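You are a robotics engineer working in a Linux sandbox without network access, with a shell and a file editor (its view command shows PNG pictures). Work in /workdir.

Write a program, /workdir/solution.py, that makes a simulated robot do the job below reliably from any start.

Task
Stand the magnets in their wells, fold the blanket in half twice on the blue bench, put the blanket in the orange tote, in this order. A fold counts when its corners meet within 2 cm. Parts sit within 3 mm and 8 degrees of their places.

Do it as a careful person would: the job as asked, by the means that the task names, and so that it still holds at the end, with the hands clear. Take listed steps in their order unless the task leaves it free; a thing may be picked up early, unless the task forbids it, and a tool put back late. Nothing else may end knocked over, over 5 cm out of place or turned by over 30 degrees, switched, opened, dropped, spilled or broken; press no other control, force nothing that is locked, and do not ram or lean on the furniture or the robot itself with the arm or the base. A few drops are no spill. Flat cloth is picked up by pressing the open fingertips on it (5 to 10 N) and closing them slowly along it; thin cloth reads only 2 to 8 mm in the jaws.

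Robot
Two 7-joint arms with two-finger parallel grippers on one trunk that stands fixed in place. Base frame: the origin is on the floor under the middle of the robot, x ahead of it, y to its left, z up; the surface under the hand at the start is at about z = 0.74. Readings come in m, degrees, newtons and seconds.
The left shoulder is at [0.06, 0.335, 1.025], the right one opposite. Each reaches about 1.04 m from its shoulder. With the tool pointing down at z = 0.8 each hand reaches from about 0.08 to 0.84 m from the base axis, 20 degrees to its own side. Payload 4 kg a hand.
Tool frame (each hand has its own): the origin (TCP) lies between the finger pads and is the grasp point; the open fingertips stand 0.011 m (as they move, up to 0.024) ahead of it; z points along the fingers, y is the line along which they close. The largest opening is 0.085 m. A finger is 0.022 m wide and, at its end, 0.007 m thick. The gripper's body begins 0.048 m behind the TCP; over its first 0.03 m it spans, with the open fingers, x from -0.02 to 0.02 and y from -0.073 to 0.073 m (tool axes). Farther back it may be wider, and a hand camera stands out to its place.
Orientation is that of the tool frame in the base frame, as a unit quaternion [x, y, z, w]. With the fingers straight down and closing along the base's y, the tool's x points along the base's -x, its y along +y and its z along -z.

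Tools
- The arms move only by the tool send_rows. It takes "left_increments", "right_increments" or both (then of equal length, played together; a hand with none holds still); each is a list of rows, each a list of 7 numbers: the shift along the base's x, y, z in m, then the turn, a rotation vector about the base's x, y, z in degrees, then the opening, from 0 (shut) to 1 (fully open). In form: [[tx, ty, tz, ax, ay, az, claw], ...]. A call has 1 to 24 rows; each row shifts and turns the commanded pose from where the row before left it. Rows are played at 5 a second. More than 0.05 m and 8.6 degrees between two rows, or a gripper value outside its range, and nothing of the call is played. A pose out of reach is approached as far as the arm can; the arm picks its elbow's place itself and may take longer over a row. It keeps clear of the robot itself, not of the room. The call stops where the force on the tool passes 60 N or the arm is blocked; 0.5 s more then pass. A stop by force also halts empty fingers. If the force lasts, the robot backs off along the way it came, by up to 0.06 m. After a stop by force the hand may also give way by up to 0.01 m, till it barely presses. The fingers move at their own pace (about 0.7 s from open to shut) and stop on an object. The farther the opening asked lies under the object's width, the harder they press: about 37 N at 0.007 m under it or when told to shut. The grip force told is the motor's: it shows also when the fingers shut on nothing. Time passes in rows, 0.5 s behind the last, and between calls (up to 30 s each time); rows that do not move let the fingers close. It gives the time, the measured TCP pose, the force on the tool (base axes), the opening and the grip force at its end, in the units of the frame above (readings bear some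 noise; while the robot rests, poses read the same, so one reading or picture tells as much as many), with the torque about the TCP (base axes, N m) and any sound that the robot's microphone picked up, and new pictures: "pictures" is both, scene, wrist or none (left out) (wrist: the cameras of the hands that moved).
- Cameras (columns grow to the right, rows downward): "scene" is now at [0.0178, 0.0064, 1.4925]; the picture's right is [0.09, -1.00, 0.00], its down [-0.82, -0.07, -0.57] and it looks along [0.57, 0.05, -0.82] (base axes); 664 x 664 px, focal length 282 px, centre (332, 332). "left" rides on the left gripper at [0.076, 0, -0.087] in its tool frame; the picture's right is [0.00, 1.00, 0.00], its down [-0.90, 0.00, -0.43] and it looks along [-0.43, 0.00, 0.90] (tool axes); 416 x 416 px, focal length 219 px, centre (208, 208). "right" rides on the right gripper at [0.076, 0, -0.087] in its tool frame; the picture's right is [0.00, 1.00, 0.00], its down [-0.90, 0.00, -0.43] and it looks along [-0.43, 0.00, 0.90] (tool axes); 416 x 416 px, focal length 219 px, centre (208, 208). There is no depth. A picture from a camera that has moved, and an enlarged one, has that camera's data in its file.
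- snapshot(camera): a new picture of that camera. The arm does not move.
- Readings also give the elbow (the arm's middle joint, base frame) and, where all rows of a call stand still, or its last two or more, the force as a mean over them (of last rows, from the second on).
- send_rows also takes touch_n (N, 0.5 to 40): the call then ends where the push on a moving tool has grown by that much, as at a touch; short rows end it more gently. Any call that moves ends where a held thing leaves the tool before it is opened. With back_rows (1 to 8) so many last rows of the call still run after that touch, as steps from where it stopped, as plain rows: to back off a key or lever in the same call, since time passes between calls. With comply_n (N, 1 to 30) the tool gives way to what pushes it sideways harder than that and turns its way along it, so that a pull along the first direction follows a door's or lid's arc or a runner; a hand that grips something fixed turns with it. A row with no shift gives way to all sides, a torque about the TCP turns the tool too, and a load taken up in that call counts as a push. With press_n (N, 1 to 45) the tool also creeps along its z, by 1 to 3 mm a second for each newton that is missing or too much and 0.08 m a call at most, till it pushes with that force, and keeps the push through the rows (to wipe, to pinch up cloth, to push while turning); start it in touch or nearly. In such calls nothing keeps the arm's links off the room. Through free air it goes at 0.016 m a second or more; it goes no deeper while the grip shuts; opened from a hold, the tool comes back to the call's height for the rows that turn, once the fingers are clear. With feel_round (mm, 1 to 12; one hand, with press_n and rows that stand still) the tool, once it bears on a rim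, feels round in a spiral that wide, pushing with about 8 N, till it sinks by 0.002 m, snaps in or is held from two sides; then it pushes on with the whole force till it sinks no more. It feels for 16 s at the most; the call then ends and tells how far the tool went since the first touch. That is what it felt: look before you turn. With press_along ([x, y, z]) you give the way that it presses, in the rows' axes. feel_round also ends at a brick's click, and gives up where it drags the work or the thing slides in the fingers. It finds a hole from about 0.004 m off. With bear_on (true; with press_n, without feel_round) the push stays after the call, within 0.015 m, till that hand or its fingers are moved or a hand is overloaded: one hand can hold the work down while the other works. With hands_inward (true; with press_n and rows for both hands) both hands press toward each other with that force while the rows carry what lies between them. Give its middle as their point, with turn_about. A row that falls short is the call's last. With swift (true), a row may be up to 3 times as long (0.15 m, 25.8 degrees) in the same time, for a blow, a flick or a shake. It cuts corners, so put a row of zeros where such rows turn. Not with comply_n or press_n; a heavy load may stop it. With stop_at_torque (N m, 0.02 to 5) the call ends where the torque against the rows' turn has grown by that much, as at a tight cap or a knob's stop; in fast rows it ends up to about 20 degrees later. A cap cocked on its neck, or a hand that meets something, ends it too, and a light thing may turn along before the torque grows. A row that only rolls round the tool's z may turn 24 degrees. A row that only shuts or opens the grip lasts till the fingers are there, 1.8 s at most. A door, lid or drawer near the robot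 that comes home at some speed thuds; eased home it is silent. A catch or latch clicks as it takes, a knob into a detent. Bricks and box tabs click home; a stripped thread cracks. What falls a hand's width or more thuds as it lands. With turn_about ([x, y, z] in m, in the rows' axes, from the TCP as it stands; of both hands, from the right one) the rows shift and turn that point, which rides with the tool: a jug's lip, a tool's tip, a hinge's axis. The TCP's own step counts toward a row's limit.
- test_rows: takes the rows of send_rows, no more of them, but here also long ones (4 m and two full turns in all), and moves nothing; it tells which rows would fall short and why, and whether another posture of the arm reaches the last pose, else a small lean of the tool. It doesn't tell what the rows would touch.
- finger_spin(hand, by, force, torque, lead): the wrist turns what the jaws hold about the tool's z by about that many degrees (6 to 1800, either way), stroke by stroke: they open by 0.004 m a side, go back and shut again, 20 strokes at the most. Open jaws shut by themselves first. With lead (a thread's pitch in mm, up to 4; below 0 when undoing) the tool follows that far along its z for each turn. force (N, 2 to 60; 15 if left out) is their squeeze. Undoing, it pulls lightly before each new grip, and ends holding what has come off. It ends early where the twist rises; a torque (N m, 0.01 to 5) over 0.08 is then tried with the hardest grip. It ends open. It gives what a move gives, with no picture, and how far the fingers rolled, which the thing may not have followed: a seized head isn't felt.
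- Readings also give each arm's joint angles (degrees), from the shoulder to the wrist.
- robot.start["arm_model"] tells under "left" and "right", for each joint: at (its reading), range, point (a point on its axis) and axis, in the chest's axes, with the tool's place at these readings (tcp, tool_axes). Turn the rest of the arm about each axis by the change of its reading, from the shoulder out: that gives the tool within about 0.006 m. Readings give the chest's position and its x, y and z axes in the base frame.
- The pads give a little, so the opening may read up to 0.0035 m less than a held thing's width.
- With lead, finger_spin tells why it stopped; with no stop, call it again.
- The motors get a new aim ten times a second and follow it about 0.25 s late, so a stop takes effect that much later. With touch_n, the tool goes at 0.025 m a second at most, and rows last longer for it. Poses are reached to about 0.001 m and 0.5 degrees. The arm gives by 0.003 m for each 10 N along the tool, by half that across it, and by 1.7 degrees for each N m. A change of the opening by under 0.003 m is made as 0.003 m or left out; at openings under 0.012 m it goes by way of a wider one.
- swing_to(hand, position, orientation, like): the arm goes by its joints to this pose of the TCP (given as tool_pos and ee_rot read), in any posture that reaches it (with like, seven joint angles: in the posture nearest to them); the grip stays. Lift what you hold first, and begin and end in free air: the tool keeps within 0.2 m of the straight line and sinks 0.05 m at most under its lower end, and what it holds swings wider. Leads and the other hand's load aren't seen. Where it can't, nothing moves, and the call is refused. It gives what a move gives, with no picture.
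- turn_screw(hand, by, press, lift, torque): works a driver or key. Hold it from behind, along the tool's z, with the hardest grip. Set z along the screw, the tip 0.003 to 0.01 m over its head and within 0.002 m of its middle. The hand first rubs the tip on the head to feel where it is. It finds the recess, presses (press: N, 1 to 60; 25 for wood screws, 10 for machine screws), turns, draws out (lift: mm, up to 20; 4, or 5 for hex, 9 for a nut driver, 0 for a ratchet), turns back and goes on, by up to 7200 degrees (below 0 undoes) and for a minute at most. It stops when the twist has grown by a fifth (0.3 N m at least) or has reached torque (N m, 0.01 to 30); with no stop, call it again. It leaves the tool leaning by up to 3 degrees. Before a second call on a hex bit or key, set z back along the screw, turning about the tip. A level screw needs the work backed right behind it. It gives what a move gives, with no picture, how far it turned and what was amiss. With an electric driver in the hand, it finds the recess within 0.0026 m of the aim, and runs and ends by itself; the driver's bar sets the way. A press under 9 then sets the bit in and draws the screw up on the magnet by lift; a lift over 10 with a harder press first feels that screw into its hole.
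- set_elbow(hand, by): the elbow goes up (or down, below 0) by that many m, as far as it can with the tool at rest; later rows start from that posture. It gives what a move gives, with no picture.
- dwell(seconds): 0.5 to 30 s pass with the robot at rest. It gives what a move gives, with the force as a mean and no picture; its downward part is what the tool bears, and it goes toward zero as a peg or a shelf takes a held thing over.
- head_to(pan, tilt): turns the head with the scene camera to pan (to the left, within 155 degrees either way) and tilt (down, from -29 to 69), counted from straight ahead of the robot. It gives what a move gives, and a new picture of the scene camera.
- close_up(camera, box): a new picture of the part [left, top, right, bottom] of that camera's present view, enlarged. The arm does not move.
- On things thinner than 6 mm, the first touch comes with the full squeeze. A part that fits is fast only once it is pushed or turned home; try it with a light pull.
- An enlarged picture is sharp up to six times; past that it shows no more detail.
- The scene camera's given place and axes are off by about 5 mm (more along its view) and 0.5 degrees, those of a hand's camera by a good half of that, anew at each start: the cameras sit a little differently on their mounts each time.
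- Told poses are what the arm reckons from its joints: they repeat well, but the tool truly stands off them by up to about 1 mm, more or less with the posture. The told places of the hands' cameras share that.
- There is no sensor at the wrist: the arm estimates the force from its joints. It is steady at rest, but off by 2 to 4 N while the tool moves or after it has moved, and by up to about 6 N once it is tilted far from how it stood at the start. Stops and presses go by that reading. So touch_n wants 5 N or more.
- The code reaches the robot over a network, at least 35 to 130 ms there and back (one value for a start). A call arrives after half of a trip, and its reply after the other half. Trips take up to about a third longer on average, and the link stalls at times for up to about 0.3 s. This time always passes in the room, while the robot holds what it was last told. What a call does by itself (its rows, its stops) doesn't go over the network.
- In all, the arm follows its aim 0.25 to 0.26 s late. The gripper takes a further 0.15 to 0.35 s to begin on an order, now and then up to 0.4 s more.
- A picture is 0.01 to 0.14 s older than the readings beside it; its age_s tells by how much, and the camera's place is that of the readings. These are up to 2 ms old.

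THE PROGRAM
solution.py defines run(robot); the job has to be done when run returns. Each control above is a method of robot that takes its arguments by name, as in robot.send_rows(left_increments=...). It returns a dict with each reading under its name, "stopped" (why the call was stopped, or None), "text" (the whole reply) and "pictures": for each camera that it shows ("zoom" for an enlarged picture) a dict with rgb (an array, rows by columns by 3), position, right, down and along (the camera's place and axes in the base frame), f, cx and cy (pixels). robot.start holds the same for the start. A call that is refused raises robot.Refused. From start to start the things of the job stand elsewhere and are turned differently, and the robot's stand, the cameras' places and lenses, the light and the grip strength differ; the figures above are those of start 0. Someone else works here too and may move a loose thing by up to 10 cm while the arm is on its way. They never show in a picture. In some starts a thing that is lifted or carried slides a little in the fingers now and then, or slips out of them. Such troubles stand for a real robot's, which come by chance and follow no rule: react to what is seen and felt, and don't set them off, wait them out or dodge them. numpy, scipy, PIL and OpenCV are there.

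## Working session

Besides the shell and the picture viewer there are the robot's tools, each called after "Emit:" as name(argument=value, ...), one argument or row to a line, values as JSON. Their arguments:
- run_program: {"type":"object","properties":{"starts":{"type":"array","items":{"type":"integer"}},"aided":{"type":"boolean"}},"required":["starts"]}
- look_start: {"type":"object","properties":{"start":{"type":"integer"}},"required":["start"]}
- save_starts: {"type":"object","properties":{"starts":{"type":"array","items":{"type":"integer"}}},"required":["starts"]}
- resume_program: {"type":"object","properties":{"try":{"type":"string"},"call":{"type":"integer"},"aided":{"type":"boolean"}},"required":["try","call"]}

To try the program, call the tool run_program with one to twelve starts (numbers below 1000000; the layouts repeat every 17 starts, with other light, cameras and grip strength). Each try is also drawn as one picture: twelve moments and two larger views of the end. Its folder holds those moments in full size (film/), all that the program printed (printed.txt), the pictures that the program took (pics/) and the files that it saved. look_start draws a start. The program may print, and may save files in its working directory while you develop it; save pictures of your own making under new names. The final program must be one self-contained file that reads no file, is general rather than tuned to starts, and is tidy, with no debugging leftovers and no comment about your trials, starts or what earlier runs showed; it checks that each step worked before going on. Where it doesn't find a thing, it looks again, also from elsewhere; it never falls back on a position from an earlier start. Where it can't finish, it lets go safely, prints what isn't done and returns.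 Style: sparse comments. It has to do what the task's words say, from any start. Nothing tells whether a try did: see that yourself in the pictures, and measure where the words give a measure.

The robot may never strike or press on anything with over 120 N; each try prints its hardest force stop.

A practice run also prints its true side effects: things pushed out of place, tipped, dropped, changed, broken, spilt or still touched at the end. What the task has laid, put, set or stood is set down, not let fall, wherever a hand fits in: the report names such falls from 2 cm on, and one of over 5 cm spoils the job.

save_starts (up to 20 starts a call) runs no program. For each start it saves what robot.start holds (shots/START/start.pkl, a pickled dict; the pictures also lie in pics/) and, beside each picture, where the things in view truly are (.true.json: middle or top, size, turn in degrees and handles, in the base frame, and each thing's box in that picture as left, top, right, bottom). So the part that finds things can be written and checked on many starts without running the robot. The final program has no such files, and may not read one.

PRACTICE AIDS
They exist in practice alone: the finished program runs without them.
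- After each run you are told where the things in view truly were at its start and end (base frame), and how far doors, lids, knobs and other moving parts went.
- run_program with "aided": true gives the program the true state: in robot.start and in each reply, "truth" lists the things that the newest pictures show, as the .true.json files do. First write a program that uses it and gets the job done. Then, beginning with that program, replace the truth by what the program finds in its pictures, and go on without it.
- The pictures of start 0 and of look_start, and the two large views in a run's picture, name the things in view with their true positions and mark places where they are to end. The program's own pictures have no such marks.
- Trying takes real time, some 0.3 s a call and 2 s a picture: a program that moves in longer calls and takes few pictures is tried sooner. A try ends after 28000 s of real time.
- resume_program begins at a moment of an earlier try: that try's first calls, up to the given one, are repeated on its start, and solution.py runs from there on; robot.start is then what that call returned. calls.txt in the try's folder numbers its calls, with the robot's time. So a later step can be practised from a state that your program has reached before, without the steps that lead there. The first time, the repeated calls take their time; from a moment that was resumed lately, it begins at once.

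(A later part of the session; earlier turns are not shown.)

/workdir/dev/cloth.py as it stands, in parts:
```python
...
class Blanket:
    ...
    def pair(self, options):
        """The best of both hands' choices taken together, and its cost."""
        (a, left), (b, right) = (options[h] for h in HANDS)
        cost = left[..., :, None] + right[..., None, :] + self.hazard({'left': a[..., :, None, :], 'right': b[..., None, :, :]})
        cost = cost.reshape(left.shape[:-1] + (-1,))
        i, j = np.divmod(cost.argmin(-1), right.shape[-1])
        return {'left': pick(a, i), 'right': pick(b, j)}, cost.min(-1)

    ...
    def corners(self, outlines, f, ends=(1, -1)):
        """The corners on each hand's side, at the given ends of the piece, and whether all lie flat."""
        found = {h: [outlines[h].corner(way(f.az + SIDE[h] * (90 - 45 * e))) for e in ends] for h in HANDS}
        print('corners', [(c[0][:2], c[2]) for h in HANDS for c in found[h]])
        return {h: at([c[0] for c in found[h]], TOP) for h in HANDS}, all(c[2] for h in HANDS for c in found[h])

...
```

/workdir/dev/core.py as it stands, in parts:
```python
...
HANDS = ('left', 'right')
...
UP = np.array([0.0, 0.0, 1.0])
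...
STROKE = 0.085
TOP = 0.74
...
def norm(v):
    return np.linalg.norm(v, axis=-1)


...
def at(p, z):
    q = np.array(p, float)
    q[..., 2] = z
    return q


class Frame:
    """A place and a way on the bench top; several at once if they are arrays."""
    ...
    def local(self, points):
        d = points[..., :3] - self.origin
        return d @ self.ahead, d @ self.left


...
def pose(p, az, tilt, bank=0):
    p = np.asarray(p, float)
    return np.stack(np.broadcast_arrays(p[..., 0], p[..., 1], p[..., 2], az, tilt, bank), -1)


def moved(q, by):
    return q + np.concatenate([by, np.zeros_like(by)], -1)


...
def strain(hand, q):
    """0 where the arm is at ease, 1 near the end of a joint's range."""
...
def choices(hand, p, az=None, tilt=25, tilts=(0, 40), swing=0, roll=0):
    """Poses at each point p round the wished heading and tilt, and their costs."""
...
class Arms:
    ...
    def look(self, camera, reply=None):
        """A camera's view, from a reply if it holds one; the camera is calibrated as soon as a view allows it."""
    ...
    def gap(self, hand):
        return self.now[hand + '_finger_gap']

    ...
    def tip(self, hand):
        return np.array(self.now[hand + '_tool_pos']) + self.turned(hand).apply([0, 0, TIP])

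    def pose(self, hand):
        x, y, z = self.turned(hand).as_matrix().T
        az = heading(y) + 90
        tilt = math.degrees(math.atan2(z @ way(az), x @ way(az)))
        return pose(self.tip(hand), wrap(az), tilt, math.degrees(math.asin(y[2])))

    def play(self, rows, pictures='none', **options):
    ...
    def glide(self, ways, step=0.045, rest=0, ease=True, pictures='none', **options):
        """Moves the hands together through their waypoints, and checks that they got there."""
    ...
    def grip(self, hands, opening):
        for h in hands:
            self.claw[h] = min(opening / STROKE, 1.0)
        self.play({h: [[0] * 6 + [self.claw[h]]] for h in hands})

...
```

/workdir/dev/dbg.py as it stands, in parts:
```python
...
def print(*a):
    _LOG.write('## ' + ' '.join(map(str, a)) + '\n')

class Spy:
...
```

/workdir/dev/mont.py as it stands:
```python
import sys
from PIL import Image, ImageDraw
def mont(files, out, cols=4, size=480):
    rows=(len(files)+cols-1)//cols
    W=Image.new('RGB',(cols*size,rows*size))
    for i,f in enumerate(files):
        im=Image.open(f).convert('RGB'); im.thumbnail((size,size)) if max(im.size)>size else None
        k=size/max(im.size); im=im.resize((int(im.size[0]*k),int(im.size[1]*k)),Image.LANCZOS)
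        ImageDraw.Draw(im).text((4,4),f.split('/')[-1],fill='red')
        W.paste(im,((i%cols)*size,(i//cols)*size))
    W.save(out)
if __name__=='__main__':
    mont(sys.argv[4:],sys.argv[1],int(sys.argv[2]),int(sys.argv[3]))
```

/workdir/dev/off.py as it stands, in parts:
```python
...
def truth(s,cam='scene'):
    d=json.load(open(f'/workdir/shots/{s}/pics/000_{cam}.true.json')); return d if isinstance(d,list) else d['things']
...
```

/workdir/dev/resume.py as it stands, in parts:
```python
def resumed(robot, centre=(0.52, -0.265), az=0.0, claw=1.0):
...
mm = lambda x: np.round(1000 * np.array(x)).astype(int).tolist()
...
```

```bash
cd /workdir && cat build.sh var.sh dev/resume.py dev/dbg.py dev/t12.py dev/t17.py dev/t18.py dev/off.py dev/lg.sh dev/sum.sh
```

```text
#!/bin/sh
cat dev/core.py dev/room.py dev/magnets.py dev/cloth.py dev/dbg.py dev/resume.py ${1:-dev/t1.py} > solution.py && python3 -m py_compile solution.py
#!/bin/sh
sed "s/KKK/$2/" $1 > /tmp/var.py && ./build.sh /tmp/var.py; date


def resumed(robot, centre=(0.52, -0.265), az=0.0, claw=1.0):
    arms = Arms.__new__(Arms); arms.robot = robot; arms.now = robot.start; arms.claw = {h: claw for h in HANDS}; arms.gain = {}; arms.shift = {}
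    tote = Tote.__new__(Tote); Frame.__init__(tote, np.array([*centre, TOP]), az); tote.length, tote.width = 0.345, 0.228
    bench = Bench.__new__(Bench); bench.tote = tote
    bench.cells = cells = grid(tote(0.1, 0.4), Bench.RADIUS, Bench.CELL)
    u, v = tote.local(cells)
    bench.space = np.minimum.reduce([u + 0.21, 0.42 - u, v + 0.21, 0.71 - v]); bench.clutter = np.maximum(0.71 - v, 0)
    bench.heap = tote(0.05, 0.42); bench.front = Frame(tote(-0.21, 0.3), az); bench.ahead = bench.front.ahead
    spots = cells[::3, ::3].reshape(-1, 3)
    bench.spots = spots[(bench.room(spots) > 0.012) & (norm(spots - bench.heap) < 0.55)]
    bench.middle = bench.spots[bench.room(bench.spots).argmax()]
    arms.focus = bench.middle
    return arms, bench

mm = lambda x: np.round(1000 * np.array(x)).astype(int).tolist()
def state(robot, arms, name, g):
    c = robot.corners(); d = c - c.mean(0)
    print(name, mm(np.c_[d @ g.ahead, d @ g.left, d[:, 2]]), 'worst', mm(max(norm(p - q) for p in c for q in c)), 'mid', mm(c.mean(0)), [arms.gap(h) for h in HANDS], robot.truth['blanket']['top_z'], robot.truth['blanket']['lies_open'])


import time as _time, traceback as _tb, builtins as _bi, json as _json
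np.set_printoptions(precision=4, suppress=True, linewidth=220, legacy='1.25')
_LOG = open('log.txt', 'w', buffering=1)
def print(*a):
    _LOG.write('## ' + ' '.join(map(str, a)) + '\n')

class Spy:
    def __init__(s, robot):
        s.r = robot; s.start = robot.start; s.Refused = robot.Refused; s.n = 0; s.truth = {}; s.note(robot.start); s.t0 = _time.time(); s.last = None
    def note(s, r):
        for t in r.get('truth') or []: s.truth[t['name']] = t
    def corners(s): return np.array(s.truth['blanket']['own_corners'])
    def __getattr__(s, name):
        def f(**k):
            r = getattr(s.r, name)(**k); s.n += 1; s.note(r)
            who = '<'.join(x.name for x in _tb.extract_stack()[::-1] if x.name not in ('f', 'call', 'play', 'glide', 'go', '<module>', 'run', '<listcomp>', '<dictcomp>'))
            who = '<'.join(who.split('<')[:3])
            line = f'[{s.n}] {name} {who} t={r.get("time")} real={_time.time()-s.t0:.0f} {"+".join(r.get("pictures") or {})}'
            if 'time' in r:
                for h in HANDS:
                    if h + '_increments' in k or k.get('hand') == h:
                        tip = np.array(r[h + '_tool_pos']) + Rotation.from_quat(r[h + '_ee_rot']).apply([0, 0, TIP])
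                        line += f' | {h[0]} {tip} F{r[h+"_ft_force"]} gap {r[h+"_finger_gap"]} g{r[h+"_grasp_force"]} q{np.round(r[h+"_joint angles"]).astype(int)}'
            _LOG.write(line + '\n')
            for l in r['text'].split('\n'):
                if not l.startswith(('left_', 'right_', 'time', 'chest', 'head pan', 'left joints', 'right joints', 'taken', 'stops so far')): _LOG.write('     > ' + l[:200] + '\n')
            if 'blanket' in s.truth and s.truth['blanket']['own_corners'] != s.last:
                s.last = s.truth['blanket']['own_corners']
                _LOG.write(f'     c {s.last} open {s.truth["blanket"]["lies_open"]} top {s.truth["blanket"]["top_z"]}\n')
            return r
        return f

def run(robot):
    robot = Spy(robot)
    try:
        arms = Arms(robot)
        for h in HANDS: arms.swing(h, arms.rest_pose(h))
        for h in HANDS: arms.look(h)
        m = Magnets(arms, sight_tote(arms))
        print('rough', m.tote.origin, m.tote.az, m.tote.length, m.tote.width, robot.truth.get('tote'))
        print('RESULT', m.stand())
        bench = survey_bench(arms, m.tote)
        print('bench', bench.front.az, m.tote.local(bench.front.origin), m.tote.local(bench.middle), bench.room(bench.middle), m.tote.local(bench.heap))
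    except Exception:
        print(_tb.format_exc())
        arms.look('scene')

def run(robot):
    robot = Spy(robot)
    try:
        arms, bench = resumed(robot, claw=0)
        arms.look('scene')
        b = Blanket.__new__(Blanket); b.arms, b.bench = arms, bench
        O = dict(tilts=(25, 0), open=0.026)
        O.update(KKK); print(O)
        def st(name, g):
            c = robot.corners(); u, v = g.local(c)
            print(name, mm(np.c_[u, v, c[:, 2] - TOP]), 'worst', mm(max(norm(p - q) for p in c for q in c)), [arms.gap(h) for h in HANDS], robot.truth['blanket']['top_z'])
        hang = 0.175 - 0.02; w = 0.09
        f = Frame(np.array([0.5325, 0.02, TOP]), 90.0); sign = -1
        sts = [f.shifted(sign * (a - 0.0875), up) for a, up in trail(hang)]
        def poses(g):
            up = g.origin[2] - TOP
            return b.pair({h: choices(h, g(0, SIDE[h] * w), 0, t, (t - 10 * (up > 0.03), t + 20 * (up > 0.03)), roll=45 if up > 0.02 else 15) for h, t in zip(HANDS, O['tilts'])})[0]
        track = [poses(g) for g in sts]
        print('strain', [[round(float(strain(h, p[h])), 2) for p in track] for h in HANDS], [[p[h][4:].tolist() for p in track] for h in HANDS])
        arms.glide({h: [track[0][h]] for h in HANDS}, step=0.035, rest=3)
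        st('HANG', sts[0])
        arms.glide({h: [p[h] for p in track[1:]] for h in HANDS}, step=0.028, pictures='wrist')
        st('LAID', sts[-1])
        arms.grip(HANDS, O['open'])
        st('OPEN', sts[-1])
        arms.glide({h: [moved(arms.pose(h), 0.05 * UP)] for h in HANDS}, step=0.015, rest=5, pictures='wrist')
        st('FREE', sts[-1])
        print(sts[-1].origin)
    except Exception:
        print(_tb.format_exc())
        arms.look('scene')

def run(robot):
    robot = Spy(robot)
    try:
        arms, bench = resumed(robot, claw=0)
        def show(name):
            print(name, arms.now['time'], [(arms.gap(h), arms.now[h + '_grasp_force']) for h in HANDS])
        show('start'); print(robot.start['text'])
        arms.call('dwell', seconds=2); show('dwell')
        arms.grip(HANDS, 0); show('shut again'); print(arms.now['text'])
        arms.grip(HANDS, 0.0005); show('0.5mm')
        arms.grip(HANDS, 0); show('shut')
        arms.grip(HANDS, 0.004); show('4mm')
        arms.grip(HANDS, 0); show('shut')
        arms.grip(HANDS, 0.008); show('8mm')
        arms.grip(HANDS, 0); show('shut')
        arms.grip(HANDS, 0.014); show('14mm')
        arms.grip(HANDS, 0); show('shut')
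        arms.grip(HANDS, 0.02); show('20mm')
        arms.grip(HANDS, 0); show('shut')
        arms.call('dwell', seconds=1); show('dwell')
        arms.glide({h: [moved(arms.pose(h), 0.18 * UP)] for h in HANDS}, step=0.03, rest=3); show('hang')
        print(mm(arms.tip('left')[2] - robot.corners()[:, 2]))
    except Exception:
        print(_tb.format_exc())
        arms.look('scene')
import sys, json, time, pickle, glob
exec(''.join(open(f'/workdir/dev/{f}.py').read() for f in ('core','room','magnets','cloth')))
from PIL import Image
np.set_printoptions(precision=4,suppress=True,linewidth=200,legacy='1.25')
def start(s): return pickle.load(open(f'/workdir/shots/{s}/start.pkl','rb'))
def truth(s,cam='scene'):
    d=json.load(open(f'/workdir/shots/{s}/pics/000_{cam}.true.json')); return d if isinstance(d,list) else d['things']
def load(png):
    d=json.load(open(png[:-4]+'.json')); d['rgb']=np.array(Image.open(png).convert('RGB')); return d
def balanced(p): return View(p, View(p).white_balance())
def tool_of(p, hand='right'):
    S=start(0); q=S['pictures'][hand]; R0=Rotation.from_quat(S[hand+'_ee_rot']).as_matrix()
    A0=np.array([q['right'],q['down'],q['along']]); A=np.array([p['right'],p['down'],p['along']])
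    R=A.T@A0@R0; off=R0.T@(np.array(q['position'])-S[hand+'_tool_pos'])
    return np.array(p['position'])-R@off, Rotation.from_matrix(R)
def calibrated(run, hand='right'):
    fs=sorted(glob.glob(f'{run}/pics/*_{hand}.png'))[1:]
    gain=View(load(fs[0])).white_balance(); sh=[]
    for f in fs:
        p=load(f); x=View(p).mount_error(*tool_of(p,hand),0.0852)
        if x is not None: sh.append(x)
    return fs,gain,np.array(sh)
#!/bin/sh
sed -e 's/send_rows //; s/<_run_code//; s/<_run_module_as_main//; s/real=[0-9]*//; s/ q\[[^]]*\]//g; s/np.float64//g; s/array//g; s/F\[[^]]*\] //g' runs/$1*/log.txt | cut -c1-${2:-170}
#!/bin/sh
# usage: sum.sh run-prefix
for d in runs/$1_start*; do echo "== $d"; grep -E '^## |Setback|Error|out of reach' $d/log.txt | grep -v -E '^## (Trace|plan)|raise ' | cut -c1-${2:-200}; done
```

```bash
cd /workdir && cat > dev/t19.py <<'EOF'

def run(robot):
    robot = Spy(robot)
    try:
        arms, bench = resumed(robot, claw=0.026 / STROKE)
        arms.look('scene')
        b = Blanket.__new__(Blanket); b.arms, b.bench = arms, bench
        O = dict(opening=0.045, centre=0.012, up=0.055, hands=HANDS, squeeze=True)
        O.update(KKK); print(O)
        g = Frame(np.array([0.5325, -0.05, TOP]), -90.0)
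        def st(name):
            c = robot.corners(); u, v = g.local(c)
            print(name, mm(np.c_[u, v, c[:, 2] - TOP]), 'worst', mm(max(norm(p - q) for p in c for q in c)), [(arms.gap(h), arms.now[h + '_grasp_force']) for h in HANDS], robot.truth['blanket']['top_z'])
        st('START')
        print([arms.pose(h) for h in HANDS])
        hands = O['hands']
        grips = {h: pose(at(arms.tip(h), TOP), *arms.pose(h)[3:5]) for h in hands}
        for h in hands: grips[h][1] = -0.05 + O['centre']
        arms.glide({h: [moved(arms.pose(h), 0.04 * UP)] for h in HANDS}, pictures='wrist')
        opening = O['opening']
        for h in hands: arms.claw[h] = opening / STROKE
        low = 0.01 - 0.012 * (opening / STROKE) ** 2
        arms.glide({h: [moved(q, up * UP) for up in (0.05, low)] for h, q in grips.items()})
        widths = np.r_[np.full(3, opening), np.linspace(opening, 0.014, round(opening / 0.007)), 0, 0]
        arms.play({h: np.c_[np.zeros((len(widths), 6)), widths / STROKE] for h in hands}, press_n=8, press_along=[0, 0, -1])
        st('SHUT')
        arms.grip(hands, 0.01); arms.grip(hands, 0)
        st('SQUEEZED')
        def poses(y, up):
            return b.pair({h: choices(h, np.array([grips[h][0] + 0.015, y, TOP + up]), 0, grips[h][4], (grips[h][4] - 10, grips[h][4] + 10), roll=30) for h in HANDS})[0]
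        up = O['up']
        track = [poses(y, z) for y, z in ((-0.06, 0.03), (-0.11, up), (-0.2, up), (-0.28, up), (-0.345, 0.03), (-0.35, 0.018))]
        print('strain', [[round(float(strain(h, p[h])), 2) for p in track] for h in HANDS], [[p[h][4:].tolist() for p in track] for h in HANDS])
        arms.glide({h: [p[h] for p in track[:3]] for h in hands}, step=0.025, pictures='both')
        st('RIM')
        arms.glide({h: [p[h] for p in track[3:]] for h in hands}, step=0.025, pictures='both')
        st('IN')
        arms.grip(hands, 0.026)
        arms.glide({h: [moved(arms.pose(h), 0.1 * UP)] for h in hands}, step=0.015, rest=5, pictures='both')
        st('FREE')
    except Exception:
        print(_tb.format_exc())
        arms.look('scene')
EOF
./var.sh dev/t19.py "{}"
```

```text
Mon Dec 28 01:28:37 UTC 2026
```

Emit:
resume_program(
  try="045_start1",
  call=123,
  aided=true,
)

```text
start 1: the program ran to its end; ended at 389 s after 10 calls; force stops 0; side effects: none; picture: runs/047_start1/film.png
truly, at the start (base frame, m): magnet middle [0.575, -0.422, 0.757], turned 58.0 degrees; magnet middle [0.352, -0.42, 0.757], turned 84.0 degrees; magnet middle [0.464, -0.437, 0.757], turned -59.0 degrees; magnet middle [0.646, -0.451, 0.757], turned -143.0 degrees; magnet middle [0.78, -0.303, 0.757], turned -150.0 degrees; blanket middle [0.621, 0.149, 0.76], its own corners [[0.463, 0.176, 0.741], [0.582, 0.106, 0.741], [0.682, 0.225, 0.746], [0.626, 0.102, 0.741]], 23% lying open; blue bench top [0.625, 0.234, 0.74], turned 90.0 degrees; orange tote top [0.548, -0.265, 0.744], turned -90.0 degrees; spool washer middle [0.56, -0.585, 0.745], turned -90.0 degrees; small wire spool middle [0.45, -0.628, 0.769], turned -90.0 degrees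; tote middle [0.52, -0.265, 0.756], turned -90.0 degrees; brake disc middle [0.56, -0.66, 0.745], turned -90.0 degrees; brake spring middle [0.61, -0.725, 0.75], turned -90.0 degrees; wing nut middle [0.61, -0.795, 0.75], turned -90.0 degrees
truly, at the end (base frame, m): magnet middle [0.555, -0.486, 0.757], turned 95.0 degrees; magnet middle [0.347, -0.43, 0.757], turned 94.0 degrees; magnet middle [0.454, -0.459, 0.757], turned -40.0 degrees; magnet middle [0.629, -0.505, 0.757], turned -110.0 degrees; magnet middle [0.78, -0.303, 0.757], turned -150.0 degrees; blanket middle [0.552, -0.295, 0.755], its own corners [[0.443, -0.206, 0.745], [0.453, -0.211, 0.754], [0.451, -0.209, 0.773], [0.45, -0.205, 0.768]], 24% lying open; blue bench top [0.625, 0.234, 0.74], turned 90.0 degrees; orange tote top [0.531, -0.343, 0.744], turned -105.0 degrees; tote middle [0.504, -0.336, 0.756], turned -105.0 degrees; spool washer middle [0.56, -0.585, 0.745], turned -90.0 degrees; small wire spool middle [0.45, -0.628, 0.769], turned -90.0 degrees; brake disc middle [0.56, -0.66, 0.745], turned -90.0 degrees; brake spring middle [0.61, -0.725, 0.75], turned -90.0 degrees
```

```bash
cd /workdir && sh dev/lg.sh 047 220; ls runs/047*/pics
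```

```text
[1] snapshot look t=None  scene
     c [[0.414, 0.104, 0.741], [0.423, 0.113, 0.742], [0.425, 0.131, 0.742], [0.427, 0.127, 0.741]] open 0.26 top 0.772
## {'opening': 0.045, 'centre': 0.012, 'up': 0.055, 'hands': ('left', 'right'), 'squeeze': True}
## START [[-154, -118, 1], [-163, -109, 2], [-181, -107, 2], [-177, -105, 1]] worst 29 [(0.0255, 0.0), (0.0265, 0.0)] 0.772
## [([  0.4418,  -0.0475,   0.8016,  -0.1464,  24.8003, -14.8636]), ([ 0.6229, -0.0473,  0.8019,  0.0003,  0.1146, -0.3438])]
[2] _run_code t=367.7  right+left | l [ 0.442  -0.0473  0.8418] gap 0.0255 g0.1 | r [ 0.6229 -0.0464  0.8412] gap 0.0265 g0.2
[3] _run_code t=370.2   | l [ 0.4426 -0.0385  0.7468] gap 0.0456 g0.0 | r [ 0.6233 -0.0382  0.7471] gap 0.0452 g0.0
     c [[0.414, 0.104, 0.741], [0.423, 0.114, 0.742], [0.425, 0.132, 0.742], [0.427, 0.128, 0.741]] open 0.26 top 0.774
[4] _run_code t=374.7   | l [ 0.444  -0.0376  0.7472] gap 0.0105 g28.4 | r [ 0.6244 -0.0358  0.7459] gap 0.0105 g28.7
     c [[0.413, 0.093, 0.741], [0.423, 0.098, 0.743], [0.424, 0.12, 0.742], [0.426, 0.115, 0.741]] open 0.24 top 0.778
## SHUT [[-143, -120, 1], [-148, -109, 3], [-170, -108, 2], [-165, -106, 1]] worst 29 [(0.0105, 28.4), (0.0105, 28.7)] 0.778
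[5] grip t=376.8   | l [ 0.444  -0.0376  0.7479] gap 0.0133 g14.7 | r [ 0.6251 -0.0355  0.7469] gap 0.0109 g2.5
     c [[0.414, 0.096, 0.741], [0.425, 0.101, 0.743], [0.427, 0.123, 0.742], [0.427, 0.118, 0.741]] open 0.24 top 0.778
[6] grip t=378.7   | l [ 0.4442 -0.0374  0.7478] gap 0.0109 g29.7 | r [ 0.6255 -0.0348  0.7495] gap 0.0065 g25.0
     c [[0.414, 0.095, 0.741], [0.427, 0.1, 0.744], [0.429, 0.121, 0.742], [0.427, 0.117, 0.741]] open 0.23 top 0.78
## SQUEEZED [[-145, -118, 1], [-150, -105, 4], [-171, -103, 2], [-167, -105, 1]] worst 30 [(0.0109, 29.7), (0.0065, 25.0)] 0.78
## strain [[0.0, 0.0, 0.0, 0.0, 0.02, 0.04], [0.02, 0.0, 0.0, 0.0, 0.0, 0.0]] [[[34.80025281058475, 0.0], [34.80025281058475, 0.0], [34.80025281058475, 15.0], [34.80025281058475, 15.0], [34.80025281058475, 15.0], [34.800
[7] _run_code t=381.5  scene+right+left | l [ 0.4548 -0.201   0.7889] gap 0.0099 g26.4 | r [ 0.6356 -0.2024  0.785 ] gap 0.0031 g31.2
     c [[0.435, -0.072, 0.741], [0.448, -0.07, 0.744], [0.452, -0.049, 0.742], [0.45, -0.052, 0.741]] open 0.22 top 0.816
## RIM [[22, -97, 1], [20, -84, 4], [-1, -80, 2], [2, -82, 1]] worst 29 [(0.0099, 26.4), (0.0031, 31.2)] 0.816
[8] _run_code t=384.3  scene+right+left | l [ 0.457  -0.3498  0.7586] gap 0.0099 g26.4 | r [ 0.638  -0.3521  0.7595] gap 0.0037 g30.9
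     c [[0.444, -0.208, 0.745], [0.454, -0.214, 0.754], [0.452, -0.209, 0.772], [0.451, -0.205, 0.767]] open 0.2 top 0.809
## IN [[158, -88, 5], [164, -78, 14], [159, -80, 32], [155, -81, 27]] worst 28 [(0.0099, 26.4), (0.0037, 30.9)] 0.809
[9] grip t=385.6   | l [ 0.4565 -0.3502  0.759 ] gap 0.0255 g0.1 | r [ 0.6384 -0.3516  0.7575] gap 0.0265 g0.0
     c [[0.444, -0.206, 0.745], [0.454, -0.211, 0.754], [0.451, -0.209, 0.773], [0.45, -0.205, 0.768]] open 0.21 top 0.81
[10] _run_code t=389.2  scene+right+left | l [ 0.4568 -0.3498  0.8576] gap 0.0258 g0.0 | r [ 0.6383 -0.3514  0.8577] gap 0.0265 g0.1
     c [[0.443, -0.206, 0.745], [0.453, -0.211, 0.754], [0.451, -0.209, 0.773], [0.45, -0.205, 0.768]] open 0.24 top 0.81
## FREE [[156, -89, 5], [161, -79, 14], [159, -81, 33], [155, -82, 28]] worst 29 [(0.0258, 0.0), (0.0265, 0.1)] 0.81
163_left.json
163_left.png
163_right.json
163_right.png
164_scene.json
164_scene.png
165_left.json
165_left.png
165_right.json
165_right.png
170_left.json
170_left.png
170_right.json
170_right.png
170_scene.json
170_scene.png
171_left.json
171_left.png
171_right.json
171_right.png
171_scene.json
171_scene.png
173_left.json
173_left.png
173_right.json
173_right.png
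173_scene.json
173_scene.png
```

```bash
cd /workdir && P=runs/047_start1/pics; python3 dev/mont.py v/a.png 3 500 $P/170_scene.png $P/170_left.png $P/170_right.png $P/173_scene.png $P/173_left.png $P/173_right.png
```

```text
(no output)
```

View /workdir/v/a.png

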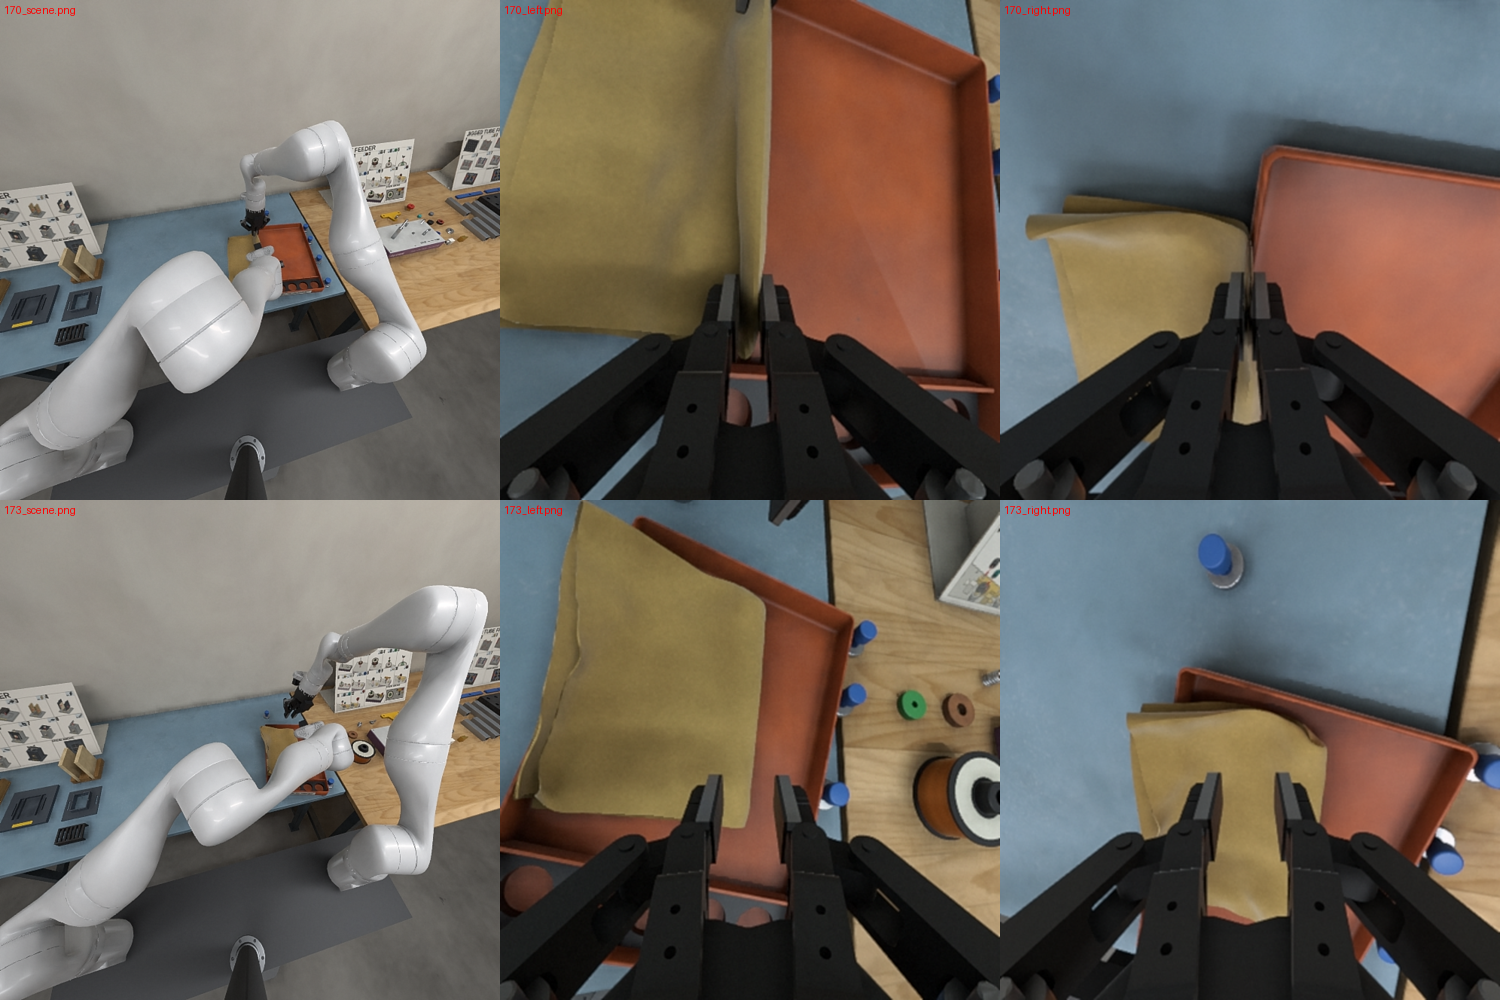

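View /workdir/runs/047_start1/film.png

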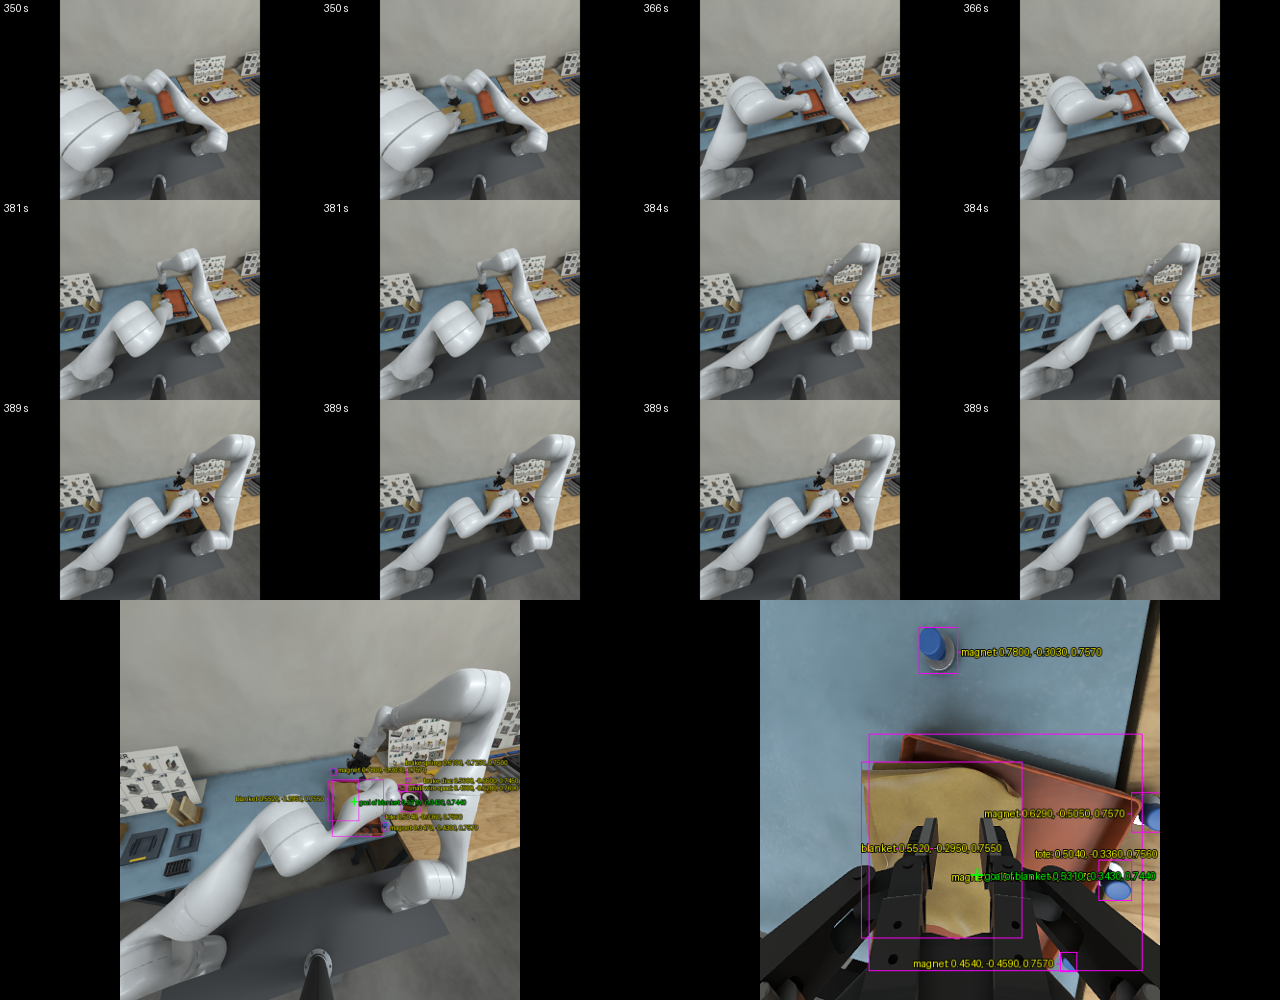

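```bash
cd /workdir && P=runs/047_start1/pics; python3 dev/mont.py v/a.png 2 600 $P/163_left.png $P/163_right.png $P/165_left.png $P/165_right.png; cat dev/t15.py; for r in 040 041 042 043 044 045 046; do echo == $r; grep '^## ' runs/$r*/log.txt | cut -c1-200; done
```

```text
def run(robot):
    robot = Spy(robot)
    try:
        arms, bench = resumed(robot)
        arms.look('scene')
        b = Blanket.__new__(Blanket); b.arms, b.bench = arms, bench
        O = dict(bite=0.04, inset=0.03, opening=0.058, tilts=(10, 30), banks=(35, 0), turn=-90, high=0.015)
        O.update(KKK); print(O)
        start = Frame(np.array([0.51 - O['bite'], 0.042, TOP]), 0.0)
        w = LONG / 4 - O['inset']
        turn = O['turn']
        grips = {h: pose(start(0, SIDE[h] * w), -turn, t) for h, t in zip(HANDS, O['tilts'])}
        print('clear', clearance(grips))
        arms.reach({h: moved(q, 0.06 * UP) for h, q in grips.items()})
        state(robot, arms, 'START', start)
        b.pinch(grips, O['opening'], outer={h: start.ahead for h in HANDS})
        state(robot, arms, 'PINCH', start)
        arms.look('right')
        hang = 0.18 - O['bite']
        arms.glide({h: [moved(q, (hang + 0.05) * UP)] for h, q in grips.items()}, step=0.03, rest=3)
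        state(robot, arms, 'HANG', start)
        f = Frame(np.array([0.5375, -0.265, TOP + 0.006]), turn); sign = -turn // 90
        def poses(g): return {h: pose(g(0, SIDE[h] * w), 0, t, k) for h, t, k in zip(HANDS, O['tilts'], O['banks'])}
        st = [f.shifted(sign * (a - 0.09), up) for a, up in [(-0.08, hang + 0.03), (-0.07, hang - 0.0), (0.0, 0.085), (hang - 0.03, 0.04), (hang, O['high'])]]
        print('strain', [[round(float(strain(h, poses(g)[h])), 2) for g in st] for h in HANDS], [round(float(clearance(poses(g))), 3) for g in st])
        mid = Frame((start.origin + st[0].origin) / 2, turn / 2); mid.origin[2] = TOP + hang + 0.05
        arms.glide({h: [pose(mid(0, SIDE[h] * w), -turn / 2, t, k / 2), poses(st[0])[h]] for h, t, k in zip(HANDS, O['tilts'], O['banks'])}, step=0.035, rest=2, pictures='scene')
        state(robot, arms, 'HANG', f)
        arms.glide({h: [poses(g)[h] for g in st[1:]] for h in HANDS}, step=0.025, pictures='wrist')
        state(robot, arms, 'LAID', f)
        b.sweep_off(HANDS, sign * f.ahead)
        state(robot, arms, 'FREE', f)
        arms.view_at('right', eye('right', f.origin - [0.04, 0, 0], 0.16))
    except Exception:
        print(_tb.format_exc())
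        arms.look('scene')
== 040
## shift right None [0.9761 1.     0.999 ]
## tote [ 0.6216 -0.066   0.74  ] -0.251678466796875 0.3459532558917999 0.22908125817775726 True
## survey 3 [ 0.93   -0.2481  0.769   0.5685 -0.305   0.769 ] 2
## plan (0.01349254645662748, 'right', 0, -0.251678466796875, -0.251678466796875)
## shift right [-0.0014  0.0022  0.0018] [0.9761 1.     0.999 ]
## knob [ 0.5675 -0.3069  0.769 ] 0.010508227005410405 0.7712835652598293 well [ 0.4738 -0.1079  0.751 ]
## upright 0.6455304786199175 [ 0.5677 -0.3073  0.751 ] [ 0.172  -0.9851 -0.    ] [  0.5684  -0.3112   0.744  -80.0975   0.       0.    ] [  0.6514  -0.1181   0.748  299.7483   0.       0.    ]
## miss [ 0.0003  0.     -0.0002] 0.0216
## setback a hand did not get to its place
## tote [ 0.6182 -0.0654  0.74  ] -0.27532958984375 0.344178169965744 0.2277400642633438 True
## survey 3 [ 0.9246 -0.2464  0.769   0.5687 -0.299   0.769 ] 2
## plan (0.013802935364197, 'right', 0, -0.27532958984375, -0.27532958984375)
## knob [ 0.5704 -0.3002  0.769 ] 0.011007872131931013 1.0 well [ 0.4738 -0.1078  0.751 ]
## miss [-0.0001  0.0005 -0.0002] 0.022
## height 2.0158319458118967e-12 [-0.0002  0.0001 -0.    ]
## tote [ 0.6185 -0.0658  0.74  ] -0.43292999267578125 0.34402012825012207 0.22793422639369965 True
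## survey 4 [ 0.9252 -0.2472  0.769 ] 1
## plan (1.376833539225265, 'right', 40, -0.43292999267578125, 89.56707000732422)
## knob [ 0.9321 -0.2473  0.769 ] 0.011263356665336437 0.9689635463253196 well [ 0.4729 -0.1518  0.751 ]
## miss [ 0.0006 -0.0002 -0.0003] 0.0216
## height 0.0014469009728719229 [-0.0011 -0.0009 -0.0014]
## tote [ 0.6181 -0.0658  0.74  ] -0.375457763671875 0.3436868190765381 0.22759561240673065 True
## survey 5 [] 0
## RESULT True
== 041
## {'bite': 0.042, 'inset': 0.028, 'opening': 0.05, 'tilts': (25, -10), 'outer': False, 'sign': 1, 'release': 'spread'}
## clear 0.050185706877515016
## START [[-2, -2, -2], [13, 0, 2], [-11, 1, 1], [-2, 0, 0]] worst 24 mid [334, -70, 743] [0.0847, 0.0853] 0.762 0.27
## PINCH [[-8, 0, -9], [18, 1, 23], [-1, -1, -6], [-8, 0, -7]] worst 41 mid [352, -72, 750] [0.0048, 0.0041] 0.783 0.23
## strain [[0.03, 0.0, 0.0, 0.27, 0.0, 0.0, 0.0], [0.0, 0.0, 0.0, 0.0, 0.0, 0.0, 0.02]] {'left': array([ 0.458 , -0.2445,  0.758 ,  0.    , 30.    , 15.    ]), 'right': array([  0.637 ,  -0.2445,   0.
## HANG [[53, 110, -59], [-42, -106, 81], [-41, -110, 39], [29, 104, -60]] worst 274 mid [556, -389, 805] [0.0044, 0.0041] 0.896 0.24
## LAID [[-26, 109, -9], [49, -106, 12], [26, -106, 4], [-49, 101, -9]] worst 230 mid [558, -299, 754] [0.0051, 0.0041] 0.781 0.19
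## OPEN [[-7, 113, -6], [34, -117, 3], [3, -107, 9], [-31, 110, -6]] worst 236 mid [547, -280, 751] [0.0503, 0.0496] 0.782 0.21
## FREE [[-5, 112, -7], [32, -115, 7], [3, -107, 8], [-30, 109, -7]] worst 233 mid [546, -280, 752] [0.05, 0.0496] 0.782 0.21
## shift right None [0.9914 1.     0.9893]
== 042
## {'bite': 0.038, 'inset': 0.028, 'opening': 0.052, 'tilts': (25, -10), 'outer': True, 'sign': 1, 'release': 'spread'}
## clear 0.05018570687751703
## START [[-2, -2, -2], [13, 0, 2], [-11, 1, 1], [-2, 0, 0]] worst 24 mid [334, -70, 743] [0.0847, 0.0853] 0.762 0.27
## PINCH [[-12, -5, -13], [8, 4, 16], [16, 5, 9], [-13, -3, -11]] worst 37 mid [349, -67, 754] [0.0116, 0.0037] 0.787 0.26
## strain [[0.02, 0.0, 0.0, 0.34, 0.0, 0.0, 0.0], [0.0, 0.0, 0.0, 0.01, 0.0, 0.03, 0.0]] {'left': array([ 0.458 , -0.2155,  0.758 ,  0.    , 40.    ,  0.    ]), 'right': array([ 0.637 , -0.2155,  0.75
## HANG [[55, 113, -83], [-51, -113, 88], [-40, -109, 79], [36, 110, -84]] worst 302 mid [545, -384, 828] [0.0037, 0.0037] 0.932 0.23
## LAID [[-43, 111, -10], [48, -110, 14], [56, -107, 4], [-62, 107, -10]] worst 245 mid [548, -273, 755] [0.0044, 0.0037] 0.786 0.21
## OPEN [[-49, 114, -8], [58, -112, 4], [61, -113, 11], [-70, 111, -8]] worst 260 mid [543, -244, 753] [0.052, 0.0517] 0.784 0.22
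## FREE [[-50, 114, -8], [58, -113, 4], [61, -113, 10], [-69, 112, -8]] worst 260 mid [543, -242, 753] [0.052, 0.0517] 0.784 0.22
## shift right None [0.9938 1.     0.9885]
== 043
## {'bite': 0.04, 'inset': 0.03, 'opening': 0.058, 'tilts': (10, 30), 'banks': (35, 0), 'turn': -90, 'high': 0.015}
## clear 0.02346196478435393
## START [[-2, -2, -2], [13, 0, 2], [-11, 1, 1], [-2, 0, 0]] worst 24 mid [334, -70, 743] [0.0847, 0.0853] 0.762 0.27
## PINCH [[-2, -3, -2], [14, 1, 1], [-11, 1, 1], [-2, 0, 0]] worst 24 mid [328, -67, 743] [0.0041, 0.0031] 0.784 0.24
## HANG [[13, 3, -20], [-11, -1, 29], [-4, -1, -4], [2, -2, -3]] worst 54 mid [454, -54, 766] [0.0041, 0.0031] 0.95 0.07
## strain [[0.0, 0.0, 0.0, 0.17, 0.39], [0.0, 0.0, 0.59, 1.95, 2.23]] [0.053, 0.053, 0.053, 0.053, 0.053]
## HANG [[25, -22, -10], [20, -15, 27], [-21, 16, -8], [-22, 21, -10]] worst 67 mid [466, -67, 751] [0.0037, 0.0024] 0.931 0.1
## Traceback (most recent call last):
== 044
## {'opening': 0.05, 'inset': 0.028, 'tilts': (25, 0), 'aim': 0.0, 'high': 0.015}
## clear 0.030284527964730662
## START [[-177, 122, 1], [168, 117, 1], [179, 115, 1], [-175, 112, 1]] worst 356 [0.0853, 0.0847] 0.757
## PINCH [[-156, 127, 1], [147, 118, 1], [158, 116, 1], [-157, 118, 1]] worst 315 [0.0027, 0.0024] 0.781
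## HANG [[-1, 121, 30], [12, 118, 33], [14, 117, 21], [5, 114, 22]] worst 18 [0.0027, 0.0024] 0.947
## strain [[0.01, 0.0, 0.0, 0.0], [125.8, 1.27, 0.25, 0.08]]
## Traceback (most recent call last):
== 045
## {'tilts': (25, 0), 'open': 0.026}
## strain [[0.0, 0.0, 0.0, 0.0], [0.01, 0.02, 0.0, 0.0]] [[[15.0, 15.0], [45.0, -15.0], [45.0, -15.0], [25.0, -15.0]], [[10.0, -30.0], [10.0, 0.0], [10.0, 0.0], [0.0, 0.0]]]
## HANG [[-6, 127, 27], [11, 116, 27], [12, 115, 16], [8, 116, 17]] worst 24 [0.0027, 0.0024] 0.937
## LAID [[147, 120, 1], [156, 110, 3], [174, 109, 2], [169, 106, 1]] worst 29 [0.0024, 0.0024] 0.772
## OPEN [[152, 119, 1], [160, 110, 2], [178, 108, 2], [174, 106, 1]] worst 29 [0.0255, 0.0265] 0.772
## FREE [[152, 119, 1], [160, 110, 2], [178, 108, 2], [174, 106, 1]] worst 29 [0.0255, 0.0265] 0.772
## [ 0.5325 -0.0475  0.752 ]
== 046
## start 336.6 [(0.0054, 4.4), (0.0041, 4.6)]
## time: 336.6
## dwell 339.2 [(0.0054, 4.1), (0.0041, 4.6)]
## shut again 340.0 [(0.0054, 4.3), (0.0041, 5.0)]
## time: 340.0
## 0.5mm 345.5 [(0.0054, 4.7), (0.0041, 4.3)]
## shut 351.1 [(0.0054, 4.6), (0.0041, 4.8)]
## 4mm 352.7 [(0.0051, 4.5), (0.0044, 1.3)]
## shut 358.3 [(0.0051, 4.1), (0.0027, 30.8)]
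## 8mm 359.4 [(0.0088, 0.0), (0.0082, 0.2)]
## shut 360.8 [(0.0044, 21.4), (0.0031, 23.1)]
## 14mm 362.0 [(0.0143, 0.1), (0.0139, 0.0)]
## shut 363.7 [(0.0044, 31.3), (0.0031, 31.2)]
## 20mm 364.9 [(0.0204, 0.1), (0.0201, 0.0)]
## shut 370.4 [(0.0048, 31.1), (0.0037, 10.1)]
## dwell 371.9 [(0.0048, 30.4), (0.0037, 9.6)]
## hang 375.1 [(0.0044, 30.2), (0.0037, 10.2)]
## [154, 149, 161, 158]
```

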